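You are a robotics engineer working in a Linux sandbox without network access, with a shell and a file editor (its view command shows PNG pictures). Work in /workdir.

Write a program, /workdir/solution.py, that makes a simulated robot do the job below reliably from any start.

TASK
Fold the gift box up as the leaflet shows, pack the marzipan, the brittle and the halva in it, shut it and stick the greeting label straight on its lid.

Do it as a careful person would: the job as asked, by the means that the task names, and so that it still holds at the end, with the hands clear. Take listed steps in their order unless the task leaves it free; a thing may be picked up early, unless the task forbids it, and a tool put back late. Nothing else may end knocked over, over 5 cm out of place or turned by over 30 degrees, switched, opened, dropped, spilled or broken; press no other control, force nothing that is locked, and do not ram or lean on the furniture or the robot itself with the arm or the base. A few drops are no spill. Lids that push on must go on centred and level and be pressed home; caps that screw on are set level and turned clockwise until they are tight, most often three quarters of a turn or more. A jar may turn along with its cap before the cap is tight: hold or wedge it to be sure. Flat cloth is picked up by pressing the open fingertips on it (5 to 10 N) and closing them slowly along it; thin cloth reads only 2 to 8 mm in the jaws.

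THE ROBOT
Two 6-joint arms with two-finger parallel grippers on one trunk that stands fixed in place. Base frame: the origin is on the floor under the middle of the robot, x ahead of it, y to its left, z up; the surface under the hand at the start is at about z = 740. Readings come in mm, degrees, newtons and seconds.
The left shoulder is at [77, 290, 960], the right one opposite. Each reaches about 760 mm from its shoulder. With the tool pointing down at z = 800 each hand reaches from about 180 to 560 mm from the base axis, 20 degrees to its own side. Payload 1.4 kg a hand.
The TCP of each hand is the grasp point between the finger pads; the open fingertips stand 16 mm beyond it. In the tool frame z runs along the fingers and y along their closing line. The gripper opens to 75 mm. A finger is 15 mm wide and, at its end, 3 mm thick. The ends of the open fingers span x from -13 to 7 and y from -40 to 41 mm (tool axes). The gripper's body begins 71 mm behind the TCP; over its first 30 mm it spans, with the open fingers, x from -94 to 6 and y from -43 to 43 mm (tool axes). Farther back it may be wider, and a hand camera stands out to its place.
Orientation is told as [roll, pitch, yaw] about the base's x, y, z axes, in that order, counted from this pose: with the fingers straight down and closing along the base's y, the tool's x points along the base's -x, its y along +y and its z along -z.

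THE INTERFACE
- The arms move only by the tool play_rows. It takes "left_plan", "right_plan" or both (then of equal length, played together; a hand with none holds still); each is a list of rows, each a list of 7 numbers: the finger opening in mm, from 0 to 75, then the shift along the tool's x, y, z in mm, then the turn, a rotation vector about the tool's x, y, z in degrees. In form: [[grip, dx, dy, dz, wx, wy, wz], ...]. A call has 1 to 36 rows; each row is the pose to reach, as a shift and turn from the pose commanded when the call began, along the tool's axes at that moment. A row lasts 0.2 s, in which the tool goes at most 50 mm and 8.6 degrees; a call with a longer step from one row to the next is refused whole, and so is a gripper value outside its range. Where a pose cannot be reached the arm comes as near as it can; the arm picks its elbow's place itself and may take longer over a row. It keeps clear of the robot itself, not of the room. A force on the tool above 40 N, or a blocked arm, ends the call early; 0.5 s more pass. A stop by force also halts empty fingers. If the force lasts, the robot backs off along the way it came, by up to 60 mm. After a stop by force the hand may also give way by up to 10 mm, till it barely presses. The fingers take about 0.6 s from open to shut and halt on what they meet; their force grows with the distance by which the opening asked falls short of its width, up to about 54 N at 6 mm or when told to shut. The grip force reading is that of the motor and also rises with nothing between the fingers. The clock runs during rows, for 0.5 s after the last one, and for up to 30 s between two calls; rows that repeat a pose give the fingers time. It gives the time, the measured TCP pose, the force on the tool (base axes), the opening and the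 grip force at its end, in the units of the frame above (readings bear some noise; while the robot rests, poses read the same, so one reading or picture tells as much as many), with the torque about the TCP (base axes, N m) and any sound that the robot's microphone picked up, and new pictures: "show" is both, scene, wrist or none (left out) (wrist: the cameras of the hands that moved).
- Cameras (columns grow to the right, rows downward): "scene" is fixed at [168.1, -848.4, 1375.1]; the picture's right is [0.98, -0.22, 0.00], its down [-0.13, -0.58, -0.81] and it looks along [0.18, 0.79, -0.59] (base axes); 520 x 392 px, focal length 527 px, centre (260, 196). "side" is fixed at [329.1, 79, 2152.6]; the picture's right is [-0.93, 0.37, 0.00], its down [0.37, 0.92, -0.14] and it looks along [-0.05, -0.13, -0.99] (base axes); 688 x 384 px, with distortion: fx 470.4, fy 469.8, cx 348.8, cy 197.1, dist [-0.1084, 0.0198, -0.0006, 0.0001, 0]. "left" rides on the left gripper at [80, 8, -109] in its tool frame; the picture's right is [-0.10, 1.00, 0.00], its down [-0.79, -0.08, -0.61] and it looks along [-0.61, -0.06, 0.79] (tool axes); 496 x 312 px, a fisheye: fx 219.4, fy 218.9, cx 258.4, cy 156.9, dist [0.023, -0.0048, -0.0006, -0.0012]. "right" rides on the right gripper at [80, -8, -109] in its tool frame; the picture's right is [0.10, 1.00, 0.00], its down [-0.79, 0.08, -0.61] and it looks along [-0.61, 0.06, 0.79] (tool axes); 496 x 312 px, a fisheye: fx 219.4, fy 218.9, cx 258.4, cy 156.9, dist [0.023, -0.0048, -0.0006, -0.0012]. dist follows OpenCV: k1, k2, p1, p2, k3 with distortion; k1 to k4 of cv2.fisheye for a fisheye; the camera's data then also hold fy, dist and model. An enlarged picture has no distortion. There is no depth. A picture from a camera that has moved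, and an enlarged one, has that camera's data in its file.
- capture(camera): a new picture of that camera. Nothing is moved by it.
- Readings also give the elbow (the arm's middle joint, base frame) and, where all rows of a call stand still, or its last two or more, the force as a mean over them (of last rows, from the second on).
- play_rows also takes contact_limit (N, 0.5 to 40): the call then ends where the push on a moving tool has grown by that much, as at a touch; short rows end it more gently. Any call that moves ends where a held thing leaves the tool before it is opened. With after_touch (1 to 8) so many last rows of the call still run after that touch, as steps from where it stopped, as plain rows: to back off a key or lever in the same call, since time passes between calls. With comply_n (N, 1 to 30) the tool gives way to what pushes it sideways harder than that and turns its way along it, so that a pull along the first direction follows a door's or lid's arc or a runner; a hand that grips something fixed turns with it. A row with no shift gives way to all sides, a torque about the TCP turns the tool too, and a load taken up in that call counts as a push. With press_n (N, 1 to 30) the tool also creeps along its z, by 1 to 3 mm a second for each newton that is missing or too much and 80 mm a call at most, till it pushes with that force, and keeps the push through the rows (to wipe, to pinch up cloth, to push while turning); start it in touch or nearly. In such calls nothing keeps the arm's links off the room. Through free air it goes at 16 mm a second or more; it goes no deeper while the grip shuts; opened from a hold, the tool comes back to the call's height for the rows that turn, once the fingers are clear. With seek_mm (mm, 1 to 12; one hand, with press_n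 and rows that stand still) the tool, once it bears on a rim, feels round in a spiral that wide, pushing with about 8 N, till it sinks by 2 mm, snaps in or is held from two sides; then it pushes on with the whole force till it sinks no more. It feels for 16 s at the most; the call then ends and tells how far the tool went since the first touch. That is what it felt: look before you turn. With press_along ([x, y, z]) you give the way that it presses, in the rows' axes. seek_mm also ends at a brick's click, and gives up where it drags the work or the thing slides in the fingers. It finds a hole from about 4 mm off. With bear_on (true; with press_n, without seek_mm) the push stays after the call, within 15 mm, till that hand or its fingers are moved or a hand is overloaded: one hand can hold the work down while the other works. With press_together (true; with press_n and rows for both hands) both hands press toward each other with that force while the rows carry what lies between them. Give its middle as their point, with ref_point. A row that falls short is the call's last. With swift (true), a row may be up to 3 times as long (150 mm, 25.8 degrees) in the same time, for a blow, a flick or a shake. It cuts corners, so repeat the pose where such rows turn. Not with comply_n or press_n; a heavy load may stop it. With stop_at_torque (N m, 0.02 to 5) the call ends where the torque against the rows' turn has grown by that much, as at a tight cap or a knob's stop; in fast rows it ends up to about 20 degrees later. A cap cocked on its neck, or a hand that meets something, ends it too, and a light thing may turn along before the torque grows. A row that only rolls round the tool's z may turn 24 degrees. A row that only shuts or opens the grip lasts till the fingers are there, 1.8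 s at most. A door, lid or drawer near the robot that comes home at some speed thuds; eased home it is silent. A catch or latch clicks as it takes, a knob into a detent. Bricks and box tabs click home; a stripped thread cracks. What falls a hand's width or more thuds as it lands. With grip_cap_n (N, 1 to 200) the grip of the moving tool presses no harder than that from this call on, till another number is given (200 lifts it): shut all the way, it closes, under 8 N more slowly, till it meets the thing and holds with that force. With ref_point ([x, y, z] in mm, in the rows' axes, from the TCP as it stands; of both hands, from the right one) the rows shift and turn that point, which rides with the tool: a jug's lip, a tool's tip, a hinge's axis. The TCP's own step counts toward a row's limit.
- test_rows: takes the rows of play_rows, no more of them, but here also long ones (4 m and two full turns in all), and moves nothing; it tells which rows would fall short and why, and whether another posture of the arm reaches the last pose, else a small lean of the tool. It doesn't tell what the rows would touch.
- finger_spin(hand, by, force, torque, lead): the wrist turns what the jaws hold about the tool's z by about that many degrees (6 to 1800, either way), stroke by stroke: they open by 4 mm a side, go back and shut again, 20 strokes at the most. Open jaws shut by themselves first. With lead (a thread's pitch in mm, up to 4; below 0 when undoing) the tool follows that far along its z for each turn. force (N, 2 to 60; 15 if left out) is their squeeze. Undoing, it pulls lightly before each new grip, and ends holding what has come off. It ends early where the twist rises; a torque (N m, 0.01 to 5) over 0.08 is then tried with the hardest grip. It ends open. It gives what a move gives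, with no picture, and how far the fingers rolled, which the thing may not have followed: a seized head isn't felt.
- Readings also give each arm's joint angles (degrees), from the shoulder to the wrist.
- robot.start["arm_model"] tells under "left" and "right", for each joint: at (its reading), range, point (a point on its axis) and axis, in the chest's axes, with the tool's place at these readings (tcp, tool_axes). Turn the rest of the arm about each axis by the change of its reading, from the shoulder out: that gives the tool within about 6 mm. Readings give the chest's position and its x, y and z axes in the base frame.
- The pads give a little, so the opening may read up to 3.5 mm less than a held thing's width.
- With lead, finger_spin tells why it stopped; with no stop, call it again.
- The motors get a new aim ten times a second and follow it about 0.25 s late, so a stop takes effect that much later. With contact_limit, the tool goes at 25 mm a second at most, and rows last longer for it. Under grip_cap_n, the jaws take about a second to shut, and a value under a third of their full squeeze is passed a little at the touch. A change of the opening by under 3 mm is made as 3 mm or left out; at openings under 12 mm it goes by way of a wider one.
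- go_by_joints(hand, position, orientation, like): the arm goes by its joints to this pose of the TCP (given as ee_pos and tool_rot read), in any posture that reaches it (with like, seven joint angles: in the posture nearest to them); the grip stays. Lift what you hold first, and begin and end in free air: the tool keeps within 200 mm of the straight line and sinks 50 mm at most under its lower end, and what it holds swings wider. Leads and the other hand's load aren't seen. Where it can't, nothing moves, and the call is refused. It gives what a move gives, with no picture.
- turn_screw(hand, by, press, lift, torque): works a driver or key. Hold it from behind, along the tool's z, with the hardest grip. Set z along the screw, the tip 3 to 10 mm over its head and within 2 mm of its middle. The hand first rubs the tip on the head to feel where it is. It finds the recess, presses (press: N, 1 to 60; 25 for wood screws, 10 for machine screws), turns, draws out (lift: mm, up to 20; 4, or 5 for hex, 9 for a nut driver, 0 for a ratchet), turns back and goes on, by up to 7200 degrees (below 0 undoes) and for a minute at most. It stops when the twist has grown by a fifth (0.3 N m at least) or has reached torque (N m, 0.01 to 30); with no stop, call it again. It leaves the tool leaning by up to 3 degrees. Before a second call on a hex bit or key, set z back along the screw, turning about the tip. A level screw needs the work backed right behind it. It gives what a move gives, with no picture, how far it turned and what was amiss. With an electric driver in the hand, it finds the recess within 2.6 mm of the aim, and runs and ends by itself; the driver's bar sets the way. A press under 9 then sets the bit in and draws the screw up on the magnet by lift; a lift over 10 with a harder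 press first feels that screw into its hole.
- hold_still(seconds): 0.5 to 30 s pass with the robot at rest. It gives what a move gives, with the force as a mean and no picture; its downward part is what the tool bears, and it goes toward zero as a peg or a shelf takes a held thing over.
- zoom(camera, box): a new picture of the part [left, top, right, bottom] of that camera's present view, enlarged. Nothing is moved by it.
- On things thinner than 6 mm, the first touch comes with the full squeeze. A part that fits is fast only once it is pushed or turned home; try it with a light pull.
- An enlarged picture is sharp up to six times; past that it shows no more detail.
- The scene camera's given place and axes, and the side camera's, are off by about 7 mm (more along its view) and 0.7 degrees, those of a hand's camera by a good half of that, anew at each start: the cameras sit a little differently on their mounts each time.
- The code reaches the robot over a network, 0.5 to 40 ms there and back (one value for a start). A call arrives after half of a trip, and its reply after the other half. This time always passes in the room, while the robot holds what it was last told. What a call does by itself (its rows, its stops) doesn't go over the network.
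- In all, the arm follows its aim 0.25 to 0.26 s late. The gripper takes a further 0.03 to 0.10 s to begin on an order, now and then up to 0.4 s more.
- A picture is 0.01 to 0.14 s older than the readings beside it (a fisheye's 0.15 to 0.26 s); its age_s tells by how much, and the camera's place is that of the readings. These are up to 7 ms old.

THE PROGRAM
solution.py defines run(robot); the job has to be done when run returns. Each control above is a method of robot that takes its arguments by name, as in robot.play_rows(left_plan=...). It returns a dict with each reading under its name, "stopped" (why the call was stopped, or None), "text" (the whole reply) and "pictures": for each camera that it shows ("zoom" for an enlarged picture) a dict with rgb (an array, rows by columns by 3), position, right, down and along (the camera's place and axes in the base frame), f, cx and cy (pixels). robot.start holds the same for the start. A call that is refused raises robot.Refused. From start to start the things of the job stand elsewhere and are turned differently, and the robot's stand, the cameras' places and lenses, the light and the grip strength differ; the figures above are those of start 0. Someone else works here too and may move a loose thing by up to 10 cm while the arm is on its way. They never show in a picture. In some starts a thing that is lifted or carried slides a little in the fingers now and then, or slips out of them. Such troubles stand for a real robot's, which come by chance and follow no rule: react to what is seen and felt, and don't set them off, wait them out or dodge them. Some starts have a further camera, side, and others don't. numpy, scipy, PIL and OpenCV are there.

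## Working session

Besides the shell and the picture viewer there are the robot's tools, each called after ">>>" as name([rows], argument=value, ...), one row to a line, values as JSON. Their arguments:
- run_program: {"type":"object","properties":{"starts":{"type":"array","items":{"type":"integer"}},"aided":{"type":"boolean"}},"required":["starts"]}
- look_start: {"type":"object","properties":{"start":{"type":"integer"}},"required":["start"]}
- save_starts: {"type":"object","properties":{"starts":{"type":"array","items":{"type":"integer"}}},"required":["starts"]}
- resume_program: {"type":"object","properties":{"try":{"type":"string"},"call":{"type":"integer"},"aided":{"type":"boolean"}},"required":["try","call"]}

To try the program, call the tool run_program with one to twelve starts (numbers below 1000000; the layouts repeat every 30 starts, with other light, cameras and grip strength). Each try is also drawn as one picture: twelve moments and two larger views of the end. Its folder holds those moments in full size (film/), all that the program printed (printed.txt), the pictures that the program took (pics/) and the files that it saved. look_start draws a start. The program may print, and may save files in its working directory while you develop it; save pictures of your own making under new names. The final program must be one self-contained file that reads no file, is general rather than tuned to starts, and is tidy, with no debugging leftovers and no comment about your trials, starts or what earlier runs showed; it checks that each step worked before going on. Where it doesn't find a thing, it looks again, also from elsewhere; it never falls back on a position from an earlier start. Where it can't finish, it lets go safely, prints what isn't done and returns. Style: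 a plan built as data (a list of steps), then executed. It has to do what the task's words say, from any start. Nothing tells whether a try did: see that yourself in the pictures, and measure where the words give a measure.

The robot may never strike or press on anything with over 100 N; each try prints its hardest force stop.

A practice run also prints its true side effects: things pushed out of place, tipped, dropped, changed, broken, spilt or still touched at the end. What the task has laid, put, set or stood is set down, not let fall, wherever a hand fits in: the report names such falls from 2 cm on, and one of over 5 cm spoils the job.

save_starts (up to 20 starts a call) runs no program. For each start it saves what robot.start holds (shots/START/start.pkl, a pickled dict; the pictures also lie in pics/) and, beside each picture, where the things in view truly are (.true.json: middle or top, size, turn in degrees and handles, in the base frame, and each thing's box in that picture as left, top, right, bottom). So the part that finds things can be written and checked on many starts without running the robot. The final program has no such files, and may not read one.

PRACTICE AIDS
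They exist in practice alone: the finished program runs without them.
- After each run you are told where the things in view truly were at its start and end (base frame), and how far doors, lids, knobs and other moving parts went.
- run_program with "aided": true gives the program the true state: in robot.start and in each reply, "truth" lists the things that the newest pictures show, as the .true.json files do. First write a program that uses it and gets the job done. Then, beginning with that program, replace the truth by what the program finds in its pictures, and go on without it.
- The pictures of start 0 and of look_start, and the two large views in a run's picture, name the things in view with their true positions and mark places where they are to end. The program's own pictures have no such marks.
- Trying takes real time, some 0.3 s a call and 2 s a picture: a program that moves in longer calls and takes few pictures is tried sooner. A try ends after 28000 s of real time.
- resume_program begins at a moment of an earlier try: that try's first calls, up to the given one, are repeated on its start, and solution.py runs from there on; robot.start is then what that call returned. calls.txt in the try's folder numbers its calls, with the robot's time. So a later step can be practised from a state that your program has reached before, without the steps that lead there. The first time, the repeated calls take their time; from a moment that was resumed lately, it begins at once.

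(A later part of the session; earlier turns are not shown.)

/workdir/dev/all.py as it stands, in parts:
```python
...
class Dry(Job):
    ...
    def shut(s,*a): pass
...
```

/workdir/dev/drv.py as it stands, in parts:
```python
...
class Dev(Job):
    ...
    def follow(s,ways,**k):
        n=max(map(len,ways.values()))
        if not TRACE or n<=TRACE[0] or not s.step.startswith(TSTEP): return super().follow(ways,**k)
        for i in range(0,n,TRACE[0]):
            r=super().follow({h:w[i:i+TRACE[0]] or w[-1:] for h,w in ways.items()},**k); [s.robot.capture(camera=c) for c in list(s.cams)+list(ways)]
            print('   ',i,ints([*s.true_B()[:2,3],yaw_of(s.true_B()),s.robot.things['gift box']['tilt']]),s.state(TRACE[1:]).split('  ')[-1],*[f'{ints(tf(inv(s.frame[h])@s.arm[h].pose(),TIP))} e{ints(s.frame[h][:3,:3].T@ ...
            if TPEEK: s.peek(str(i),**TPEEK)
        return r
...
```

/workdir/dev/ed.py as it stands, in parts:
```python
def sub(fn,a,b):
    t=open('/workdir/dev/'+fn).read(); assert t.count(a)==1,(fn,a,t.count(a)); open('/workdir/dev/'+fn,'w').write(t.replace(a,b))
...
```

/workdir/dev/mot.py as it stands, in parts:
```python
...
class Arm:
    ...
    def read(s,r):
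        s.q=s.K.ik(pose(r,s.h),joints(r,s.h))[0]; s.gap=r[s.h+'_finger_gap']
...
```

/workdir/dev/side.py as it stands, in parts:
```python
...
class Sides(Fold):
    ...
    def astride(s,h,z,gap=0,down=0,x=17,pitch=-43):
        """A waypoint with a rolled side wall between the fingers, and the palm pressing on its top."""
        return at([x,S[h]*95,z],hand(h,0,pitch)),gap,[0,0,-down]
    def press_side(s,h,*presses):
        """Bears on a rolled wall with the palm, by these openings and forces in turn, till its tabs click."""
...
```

```bash
cd /workdir && ls dev && wc -l dev/*.py && cat dev/b.sh && cat dev/all.py
```

```text
all.py
b.sh
bars.py
base.py
boxm.py
cal.py
cal2.py
cal3.py
calfit.py
core.py
dbg.py
drv.py
dry.py
e1.py
e10.py
e11.py
e12.py
e13.py
e14.py
e15.py
e16.py
e2.py
e3.py
e4.py
e5.py
e6.py
e7.py
e8.py
e9.py
ed.py
fchk.py
fingerfit.py
fold.py
foot.py
geo.py
gfit.py
gfit2.py
gfit3.py
guard_d.pkl
keys.py
kin.py
label.py
lay.py
lg.sh
lib.py
lid.py
mk.sh
mot.py
nav.py
off.py
old_vis.py
ops.py
ortho.py
pack.py
place.py
plan.py
probe.py
scanchk.py
sh2.py
show.py
side.py
side_straddle.bak
steps.py
tchk.py
tr.sh
trk.py
vis.py
vv.py
x1.py
x2.py
    65 dev/all.py
    56 dev/bars.py
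    38 dev/base.py
    62 dev/boxm.py
    22 dev/cal.py
    10 dev/cal2.py
    32 dev/cal3.py
    33 dev/calfit.py
   134 dev/core.py
    66 dev/dbg.py
   114 dev/drv.py
    17 dev/dry.py
    24 dev/e1.py
    27 dev/e10.py
    13 dev/e11.py
    23 dev/e12.py
    18 dev/e13.py
    22 dev/e14.py
    15 dev/e15.py
     9 dev/e16.py
    29 dev/e2.py
    19 dev/e3.py
    24 dev/e4.py
    20 dev/e5.py
    25 dev/e6.py
     6 dev/e7.py
    21 dev/e8.py
    14 dev/e9.py
     4 dev/ed.py
    15 dev/fchk.py
    43 dev/fingerfit.py
   164 dev/fold.py
    11 dev/foot.py
    53 dev/geo.py
    16 dev/gfit.py
    11 dev/gfit2.py
    27 dev/gfit3.py
    25 dev/keys.py
    31 dev/kin.py
    57 dev/label.py
    11 dev/lay.py
    36 dev/lib.py
    46 dev/lid.py
   118 dev/mot.py
    74 dev/nav.py
    14 dev/off.py
    58 dev/old_vis.py
    33 dev/ops.py
     9 dev/ortho.py
    98 dev/pack.py
    42 dev/place.py
    17 dev/plan.py
    10 dev/probe.py
    22 dev/scanchk.py
    17 dev/sh2.py
    17 dev/show.py
    83 dev/side.py
    62 dev/steps.py
    20 dev/tchk.py
   166 dev/trk.py
    30 dev/vis.py
     4 dev/vv.py
    17 dev/x1.py
    10 dev/x2.py
  2429 total
#!/bin/sh
# b.sh LASTSTEP [RUNS|-] [extra python]
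cd /workdir/dev; cat base.py boxm.py vis.py kin.py mot.py trk.py bars.py core.py nav.py place.py fold.py side.py pack.py lid.py label.py steps.py drv.py > ../solution.py
R=None; [ -n "$2" ] && [ "$2" != - ] && R="'$2'"
printf '%s\n' "LAST='$1'" "$3" "def run(robot): drive(robot,$R)" >> ../solution.py; python3 -m py_compile ../solution.py
"""dry run of all layouts on an ideal robot: python3 dev/all.py LASTSTEP [layouts]; prints reach and body-guard margins by step"""
import os,sys,collections,glob,json,pickle
os.chdir('/workdir/dev')
exec(''.join(open(f+'.py').read() for f in 'base boxm vis kin mot trk bars core nav place fold side pack lid label steps'.split()))
_print=print; notes=[]
def print(*a,**k): notes.append(' '.join(map(str,a)).strip())
def ints(v): return ','.join(f'{x:.0f}' for x in v)
def shot(i):
    d=pickle.load(open(f'/workdir/shots/{i}/start.pkl','rb')); T={}
    for f in glob.glob(f'/workdir/shots/{i}/pics/*.true.json'):
        for t in json.load(open(f))['things']: T[t['name']]=t
    return d,T
class Mock:
    class Refused(Exception): pass
    def __getattr__(s,n): return lambda **k: collections.defaultdict(float,stopped=None)
Bot.take=lambda s,r:r; Bot.press=lambda s,*a:s.heard.append('click'); _play=Bot.play; _shun=shun_body; _rows=Arm.rows
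def play(s,ways,**k):
    for h,v in ways.items():
        a=s.arm[h]; q=a.q
        for T,g,F in v:
            q,e=a.K.ik(T,q,spare=3.5); m=job.worst.setdefault((job.step,h[0]),[99,0,99,99,99]); m[0]=min(m[0],body_room(T)); m[1]=max(m[1],e); m[2]=min(m[2],150-q[2])
            if job.step[:4] not in('take','pick','star'):
                P=np.vstack([tf(T,CLOUD),np.linspace(*a.K.chain(q)[1][2:4],6)-[0,0,35]])
                for j,boxes in ((3,[(job.label@planar(40,0,0),120,118),(job.label,85,60)]),(4,[(up(t,SIZE[n][2]),*SIZE[n][:2]) for n,t in job.sweets.items() if n not in job.packed])):
                    for t,l,w in boxes: Q=tf(inv(t),P); m[j]=min(m[j],np.linalg.norm(np.maximum(np.c_[np.abs(Q[:,:2])-[l/2,w/2],Q[:,2]],0),axis=1).min())
            job.trail.append((job.step,h,job.B,T,g,dict(job.ang),job.frame[h],0,[(b.goal,b.grip) for o,b in s.arm.items() if o!=h][0]))
        a.q=a.qc=q; a.goal=a.cmd=T; a.grip=g; a.gap=max(g,9)
CLOUD=np.vstack([hand_cloud(75),hand_cloud(0)]); Bot.play=play; Arm.pose=lambda s:s.goal if hasattr(s,'goal') else s.K.fk(s.q)
fit_block=lambda v,n,T,*a:(T,1,1)
class Dry(Job):
    def look(s,*h,scan={},**k):
        pass
        for n in scan:
            if s.step=='flatten_front_ears': s.ang['front']=46
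            if n[:3] in('ear','win') and s.ang[n]>70: s.ang[n]=85
    def view(s,*a): pass
    def expect(s,*a): pass
    def wait(s,*a): pass
    def spot(s,*a): return 0
    def spot_label(s): return 0
    def in_reach(s,*a): return True
    def lies(s,*a): pass
    def check_pinch(s): pass
    def reach(s,h,T,aim=None): s.move(**{h:T}); return True
    def label_truth(s): return ''
    def shut(s,*a): pass
def make(i):
    global job
    d,T=shot(i); r=Mock(); r.start=d; s=job=Dry(r); b=T['gift box']; s.B=planar(*b['centre'][:2],b['yaw']+90,CARD_Z); s.frame={h:s.B for h in H}; s.least_x=s.B[0,3]-65-.9*abs(yaw_of(s.B))
    s.sweets={n:planar(*T[n]['centre'][:2],T[n]['yaw'],BOARD_Z) for n in SWEETS}; L=T['greeting label']; s.label=planar(*L['centre'][:2],L['yaw']+90,LABEL_Z); s.calibrated=True
    places=np.array([t[:2,3] for t in s.sweets.values()]); row=np.linalg.svd(places-places.mean(0))[2][0]; s.board=planar(*places.mean(0),np.degrees(np.arctan2(row[1],row[0])),BOARD_Z)
    s.worst={}; s.trail=[]; s.step='start'; s.move(**{h:at(LOOKOUTS[h][0],hand(h,0,-15,70)) for h in H}); return s
def one(i):
    s=make(i); notes.clear(); out=[]; start=ints([*s.B[:2,3],yaw_of(s.B)])
    try:
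        for stage in build_plan()[2:]:
            for name,*args in stage.steps:
                s.step=name+''.join(str(a)[0] for a in args); getattr(s,name)(*args)
                if name==sys.argv[1]: raise StopIteration
    except StopIteration: pass
    os.makedirs(f'/workdir/runs/dry{i}_',exist_ok=True); pickle.dump(s.trail,open(f'/workdir/runs/dry{i}_/trail.pkl','wb'))
    return f'{i} {start} '+' '.join(n.replace('drag to ','D').replace('to ','>') for n in notes if n[:2] in('dr','to','ti') and n[:4]!='tilt')+' | '+' '.join(f'{st}:{h}'+f'b{m[0]:.0f}'*int(m[0]<float(os.environ.get('BL',8)))+f'e{m[1]:.0f}'*int(m[1]>float(os.environ.get('EL',2)))+f'q{150-m[2]:.0f}'*int(m[2]<-5)+f'F{m[3]:.0f}'*int(m[3]<15)+f'S{m[4]:.0f}'*int(m[4]<15) for (st,h),m in s.worst.items() if m[2]<-5 or min(m[3:])<15 or m[0]<float(os.environ.get('BL',8)) or m[1]>float(os.environ.get('EL',2)))
if __name__=='__main__':
    import multiprocessing as mp
    for l in mp.Pool(2).imap(one,eval(sys.argv[2]) if len(sys.argv)>2 else range(30)): _print(l)
```

```bash
cd /workdir && cat dev/side.py && cat dev/steps.py
```

```text
ROOT=(YTOP+YIN)/2
def on_flap(h,outer,fold,r=42):
    """Distance from the middle and height of a spot on the outside of a side flap's inner wall, r from its crease."""
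    p=tf(frames(side_angles('outer'+LR[h],outer,fold))['inner'+LR[h]],[0,S[h]*(YIN+r),-HALF_T])
    return abs(p[1]),p[2]
class Sides(Fold):
    def lift_side(s,h):
        """Prises up a side flap's edge, then takes hold of it and raises the flap, while the other hand pins the base."""
        def pad(u,z,f=0,fz=0,lean=14,pitch=0,gap=40): return at([-8,S[h]*u,z],hand(h,lean,pitch),[1,S[h]*gap/2,15]),gap,[0,-S[h]*f,-fz]
        def grip(outer,gap=0,f=0,r=34):
            lean=np.interp(outer,(0,30),(20,0)); out,high=(ROOT-YW)*np.array(sincos(outer)[::-1])+r*np.array(sincos(lean))
            return pad(YW+out+2+gap/8,high,f,0,lean,-25,gap)
        if h in s.holding: s.let_go(h); s.home(h)
        if OTHER[h] not in s.holding: s.hold(OTHER[h],(-7,-S[h]*42,HALF_T),Rz(-S[h]*12)@hand(OTHER[h],26,0,90),14,56)
        _,out,high=np.abs(tf(frames(s.ang)['inner'+LR[h]],[0,S[h]*YEDGE,0]))
        if high>42:
            start=s.ang['outer'+LR[h]]; out=max(out,YW+68*sincos(start)[1])+14
            s.aim(50,**{h:[pad(out,z,0,0,0,-25,50)[0] for z in (170,high+25)]}); s.follow({h:[pad(out,68*sincos(start)[0]+30,0,0,0,-25,50),grip(start,30)]})
        else:
            start=0; s.aim(40,**{h:[pad(240,110)[0],pad(240,30)[0]]})
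            s.follow({h:[pad(240,12),pad(240,-1.5),pad(240,-1.5,0,4)]},hold=1); floor=max(-3,tf(inv(s.frame[h])@s.arm[h].pose(),[1,S[h]*20,15])[2])
            s.expect(floor<8,'the finger does not get down beside the flap')
            way=[pad(YEDGE-2,floor,f,fz) for f,fz in ((0,4),(7,4),(7,4),(7,0))]
            for a,f,lean,pitch in ((8,7,14,0),(16,6,14,0),(25,6,16,0),(34,5,19,0),(43,4,23,-5),(52,3,28,-10),(60,2,32,-15),(66,2,34,-20)):
                way.append(pad(ROOT-2+(YEDGE-ROOT)*sincos(a)[1],floor+(YEDGE-ROOT)*sincos(a)[0]-1,f,0,lean,pitch))
            s.follow({h:way+[pad(ROOT+20,45,1,0,34,-23),pad(ROOT+17,34,1,0,32,-25,36),pad(ROOT+15,32,1,0,26,-25,26)]},mm=6); s.wait(1)
        s.follow({h:[grip(start,14),grip(start)]},hold=2,kw=dict(grip_cap_n=10)); s.gripping('the side flap',h)
        s.follow({h:[grip(a,0,a/40,34-a/18) for a in np.linspace(start,90,7)[1:]]}); s.wait(3); rose=np.linalg.norm(s.bot.err(h))<20
        s.follow({h:[grip(70),grip(52),grip(52,36),grip(52,36),(up(grip(52,36)[0],55),36),pad(205,135,0,0,10,-25,20)]},mm=18,kw=dict(grip_cap_n=200))
        s.expect(rose,'the side flap did not rise'); s.ang.update(side_angles('outer'+LR[h],42,15))
    def hold_side_wall(s,h):
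        """Takes the box by a finished side wall and holds it down on the table."""
        if h in s.holding: return
        T=at([-12,S[h]*95,30],hand(h,0,-27)); s.aim(40,**{h:[up(T,110),up(T,60)]})
        s.follow({h:[(T,40),(T,0)]},hold=2,kw=dict(grip_cap_n=30)); s.gripping('the side wall',h)
        s.follow({h:[(T,0,[0,0,-13])]},hold=1); s.holding.add(h)
    def hold_back_wall(s,h):
        """Takes this side's back ear and sets it down on the base, so that the back wall stands upright."""
        def grip(wall): return frames({'back':wall})['back']@inv(frames({'back':90})['back'])@at([28,S[h]*97,33],hand(h,0,-42))
        s.let_go(h); first=grip(s.ang['back']); s.aim(40,**{h:[back_off(first,110),back_off(first,65)]})
        s.follow({h:[(first,40),(first,0)]},hold=2,kw=dict(grip_cap_n=25)); s.gripping('the ear',h)
        s.follow({h:[(grip(80),0),(grip(90),0),(grip(90),0,[0,0,-7])]},hold=1); s.holding.add(h); s.ang['back']=90
    def jaws(s,h,upper,lower,force=(0,0)):
        """A waypoint with the two fingertips at these places (distance from the middle, height), pushing inward and down."""
        out,rise=lower[0]-upper[0],upper[1]-lower[1]; gap=np.hypot(out,rise); lean=np.degrees(np.arctan2(rise,out))
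        x,pitch=(np.interp(lean,(8,35),ends) for ends in ((17,12),(-43,-33))) if upper[0]<100 else (12,-33)
        return at([x,S[h]*upper[0],upper[1]],hand(h,lean,pitch),[1,-S[h]*gap/2,15]),gap,[0,-S[h]*force[0],-force[1]]
    def rolling(s,h):
        """The way on which the lower finger stands a side's outer wall up and the upper one folds the inner wall over the ears."""
        def cradle(outer,height):
            upper=on_flap(h,outer,28); return s.jaws(h,upper,(max(YW+4,upper[0]+40),height))
        way=[s.jaws(h,*k) for k in (((208,130),(222,127)),((208,70),(222,67)),((180,72),(200,62)),((150,78),(184,52)))]
        way+=[cradle(56,50),cradle(72,46),cradle(86,43)]
        return way+[s.jaws(h,*k) for k in (((68,80),(101,38),(0,1)),((64,64),(100,30),(0,2)),((59,46),(101,22),(0,2)),((58,30),(101,17),(0,2)),((66,20),(101,17),(0,2)),((76,17),(101,17),(0,3)))]
    def unroll(s,h,why):
        """Lets a side that is not locked spring open gently, and reports the trouble."""
        s.follow({h:[w[:2] for w in s.rolling(h)[:0:-1]]+[s.jaws(h,(215,80),(235,77)),s.jaws(h,(215,135),(235,132))]},mm=12); raise Trouble(why)
    def astride(s,h,z,gap=0,down=0,x=17,pitch=-43):
        """A waypoint with a rolled side wall between the fingers, and the palm pressing on its top."""
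        return at([x,S[h]*95,z],hand(h,0,pitch)),gap,[0,0,-down]
    def press_side(s,h,*presses):
        """Bears on a rolled wall with the palm, by these openings and forces in turn, till its tabs click."""
        s.arm[h].bearing=PALM
        try:
            for gap,down in presses:
                if 'click' not in s.bot.heard and (s.bot.r[h+'_wrist_force'][2]<30 or down<=-s.arm[h].F[2]):
                    s.follow({h:[s.astride(h,8 if down else 20,gap,down)]},hold=4,kw=dict(grip_cap_n=200)); print('   press',gap,down,ints(s.bot.r[h+'_wrist_force']),ints(s.bot.err(h)),s.arm[h].gap)
        except Trouble:
            if 'click' not in s.bot.heard: raise
        finally: s.arm[h].bearing=TIP
    def roll_side(s,h):
        """Rolls a side over the ears and pinches it, so that its tabs slide along the base to their slots."""
        s.bot.heard.clear(); s.follow({h:s.rolling(h)},mm=7); s.press_side(h,(17,6),(13,8),(9.5,8),(6,8))
        if 'click' not in s.bot.heard and not 6<s.arm[h].gap<13: s.unroll(h,'the side wall is not folded over the ears')
        s.ang.update({'outer'+LR[h]:90,'top'+LR[h]:67,'inner'+LR[h]:113,'earF'+LR[h]:90,'earB'+LR[h]:90})
    def lock_side(s,h):
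        """Presses the tabs home. The pinch is eased now and then, lest it bear the push."""
        for down in (13,18,23):
            s.press_side(h,(6,down),(9.5,down),(6,down),(9.5,down),(17,0),(13,10),(9.5,10))
        if 'click' not in s.bot.heard: s.follow({h:[s.astride(h,20,17)]}); s.unroll(h,'the tabs did not click')
        s.locked.add(h); s.ang.update({'top'+LR[h]:82,'inner'+LR[h]:98,'front':88,'back':88})
        s.follow({h:[s.astride(h,17,s.arm[h].grip)]+[s.astride(h,17,26)]*3},kw=dict(grip_cap_n=200))
        s.follow({h:[s.astride(h,28,30),s.astride(h,55,30,0,5,-36),s.astride(h,110,30,0,-10,-27)]},mm=15); s.let_go(OTHER[h]); s.survey()
from collections import Counter, namedtuple
# A stage: what it does, how to tell that it is done, the hinges that it works (with their ranges), and its steps.
Stage=namedtuple('Stage','name done hinges steps')
def folded(*sides,**least):
    """A test that one of these hinges is bent far enough, or that one of these sides is locked."""
    return lambda job:any(job.ang[hinge]>angle for hinge,angle in least.items()) or not job.locked.isdisjoint(sides)
def build_plan():
    plan=[Stage('find the blank',lambda job:job.calibrated,{},[('find_blank',),('calibrate',)]),
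          Stage('find the sweets and the label',lambda job:job.label is not None,{},[('find_things',)]),
          Stage('fold the back wall up',folded(*H,back=60,front=14),dict(back=(0,100),earBL=(0,60),earBR=(0,60)),[('drag_blank',),('prise_back_ears',),('raise_back',),('crease_back',)]),
          Stage('fold the front wall up',folded(*H,front=60,earFR=62),dict(front=(0,100),earFL=(-33,50),earFR=(-33,50)),[('lift_front',),('raise_front',),('flatten_front_ears',),('crease_front',)])]
    for h in ('right','left'):
        for wall,word in (('F','front'),('B','back')):
            ear='ear'+wall+LR[h]; plan.append(Stage(f'fold the {h} {word} ear in',folded(h,**{ear:62}),{ear:(0,100)},[('crease_ear',h,wall)]))
    for h,before,steady in (('right',[],('hold_back_wall','left')),('left',[('hold_side_wall','right')],('hold_side_wall','right'))):
        outer='outer'+LR[h]
        plan.append(Stage(f'lift the {h} side flap',folded(h,**{outer:33}),{outer:(0,90)},[('slide_box',h,372,420),*before,('lift_side',h)]))
        plan.append(Stage(f'roll the {h} side over the ears',lambda job,h=h:h in job.locked,{outer:(0,90)},[steady,('roll_side',h),('lock_side',h)]))
    for name in SWEETS:
        first=[('slide_box','lid',372,385)]*(name==SWEETS[0])
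        plan.append(Stage(f'pack the {name}',lambda job,name=name:name in job.packed,{},[*first,('park','right'),('pick',name),('pack',name)]))
    for h in ('right','left'):
        wing='wing'+LR[h]; plan.append(Stage(f'fold the {h} wing of the lid in',folded(**{wing:62}),{wing:(0,110)},[('hold_tuck',OTHER[h]),('crease_wing',h)]))
    return plan+[Stage('fold the tuck flap',folded(tuck=45),dict(tuck=(0,100)),[('pin_box','left'),('fold_tuck','right')]),
                 Stage('shut the lid',folded(lid=84),dict(lid=(-10,92)),[('shut_lid','right')]),
                 Stage('stick the label on the lid',lambda job:job.labelled,{},[('take_label',),('stick_label',),('smooth_label',)])]
TRIES=3
class Job(Label):
    def withdraw(s):
        """Lets go of the card and draws both hands back the way that their fingers came."""
        s.holding=set(); queue=sorted(H,key=lambda h:-s.arm[h].goal[2,3])
        for h in queue:
            a=s.arm[h]; clear=up(back_off(a.goal,60),10)
            try:
                if h in s.bot.carrying: s.move(**{h:up(a.goal,max(0,850-tf(a.goal,TIP)[2]))})
                elif tf(a.goal,TIP)[2]<900:
                    gap=max(a.grip,min(OPEN,a.gap+20)*(a.gap>1)); s.move(kw=dict(grip_cap_n=200),**{h:[(a.goal,gap)]*3+[back_off(a.goal,15),clear,planar(0,S[h]*25,0,45)@clear]})
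            except Trouble:
                if len(queue)<5: queue.append(h)
    def perform(s,name,*args): getattr(s,name)(*args)
    def attempt(s,stage,steps):
        try:
            for step in steps: s.perform(*step)
        except (Trouble,s.robot.Refused) as trouble:
            print(f'{stage.name}: {trouble}'); s.perform('recover',stage.hinges)
    def recover(s,hinges):
        """Clears the hands and finds out afresh, from one viewpoint after another, how the box lies."""
        for rise in (0,60,-30):
            try:
                s.check_load(); s.withdraw()
                for h in H if s.calibrated else ():
                    s.travel(h,up(s.home_pose(h),rise),None if h in s.bot.carrying else OPEN)
                    if s.arm[h].lost: s.bot.resync(h)
                if s.calibrated: s.look(*H,scan=hinges)
                break
            except (Trouble,s.robot.Refused) as trouble: print(f'looking again: {trouble}')
        s.locked|={h for h in H if 'click' in s.bot.heard and s.ang['outer'+LR[h]]>82 and s.ang['top'+LR[h]]+s.ang['inner'+LR[h]]>165}
    def work(s,plan):
        tries=Counter()
        while (stage:=next((stage for stage in plan if not stage.done(s)),None)):
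            tries[stage.name]+=1; s.expect(tries[stage.name]<=TRIES,'it has been tried %d times'%TRIES)
            s.attempt(stage,stage.steps)
```

```bash
cd /workdir && python3 - <<'E'
exec(open('/workdir/dev/ed.py').read())
sub('all.py',"    def shut(s,*a): pass\n","    def shut(s,*a): pass\n    def press_side(s,h,*p): s.follow({h:[s.astride(h,8)]}); s.bot.heard.append('click')\n")
E
cat dev/ed.py; time OMP_NUM_THREADS=1 BL=2 EL=2 python3 dev/all.py end "[1,3,4,5]"; dev/b.sh end - 'MAXT=4; PEEK=0'
```

```text
def sub(fn,a,b):
    t=open('/workdir/dev/'+fn).read(); assert t.count(a)==1,(fn,a,t.count(a)); open('/workdir/dev/'+fn,'w').write(t.replace(a,b))
def span(fn,a,b,new):
    t=open('/workdir/dev/'+fn).read(); i=t.index(a); j=t.index(b,i) if b else len(t); open('/workdir/dev/'+fn,'w').write(t[:i]+new+t[j:])
1 379,-35,-3 >400,0,-5 >left >left 10 >left >left >400,0,-5 >372,0,0 >372,-20,5 | fold_tuckr:rq157 stick_label:rq162
3 235,-115,-3 D225,-95,7 >400,-70,0 >left >right 5 >right >right >412,-70,20 >372,-90,0 >372,-20,5 | crease_earrB:rF0 lift_sider:rF14 fold_tuckr:rq157 take_label:rq171 stick_label:rq163
4 397,-82,-30 D297,-132,-5 >410,-100,-5 >left >left 10 >left >left >392,-140,-10 >412,-140,10 >372,-40,5 | raise_back:rF13 crease_earrB:rF0 lift_sidel:lS9 fold_tuckr:rq160 stick_label:rq166
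5 242,-21,-2 >400,0,-5 >left >left 10 >left >left >392,40,-20 >372,-40,0 >372,-20,5 | crease_earrB:rF0 lift_sider:rq157 roll_sider:rq164 fold_tuckr:rq157 stick_label:rb1e3q172
real	0m50.695s
user	1m39.470s
sys	0m0.437s
```

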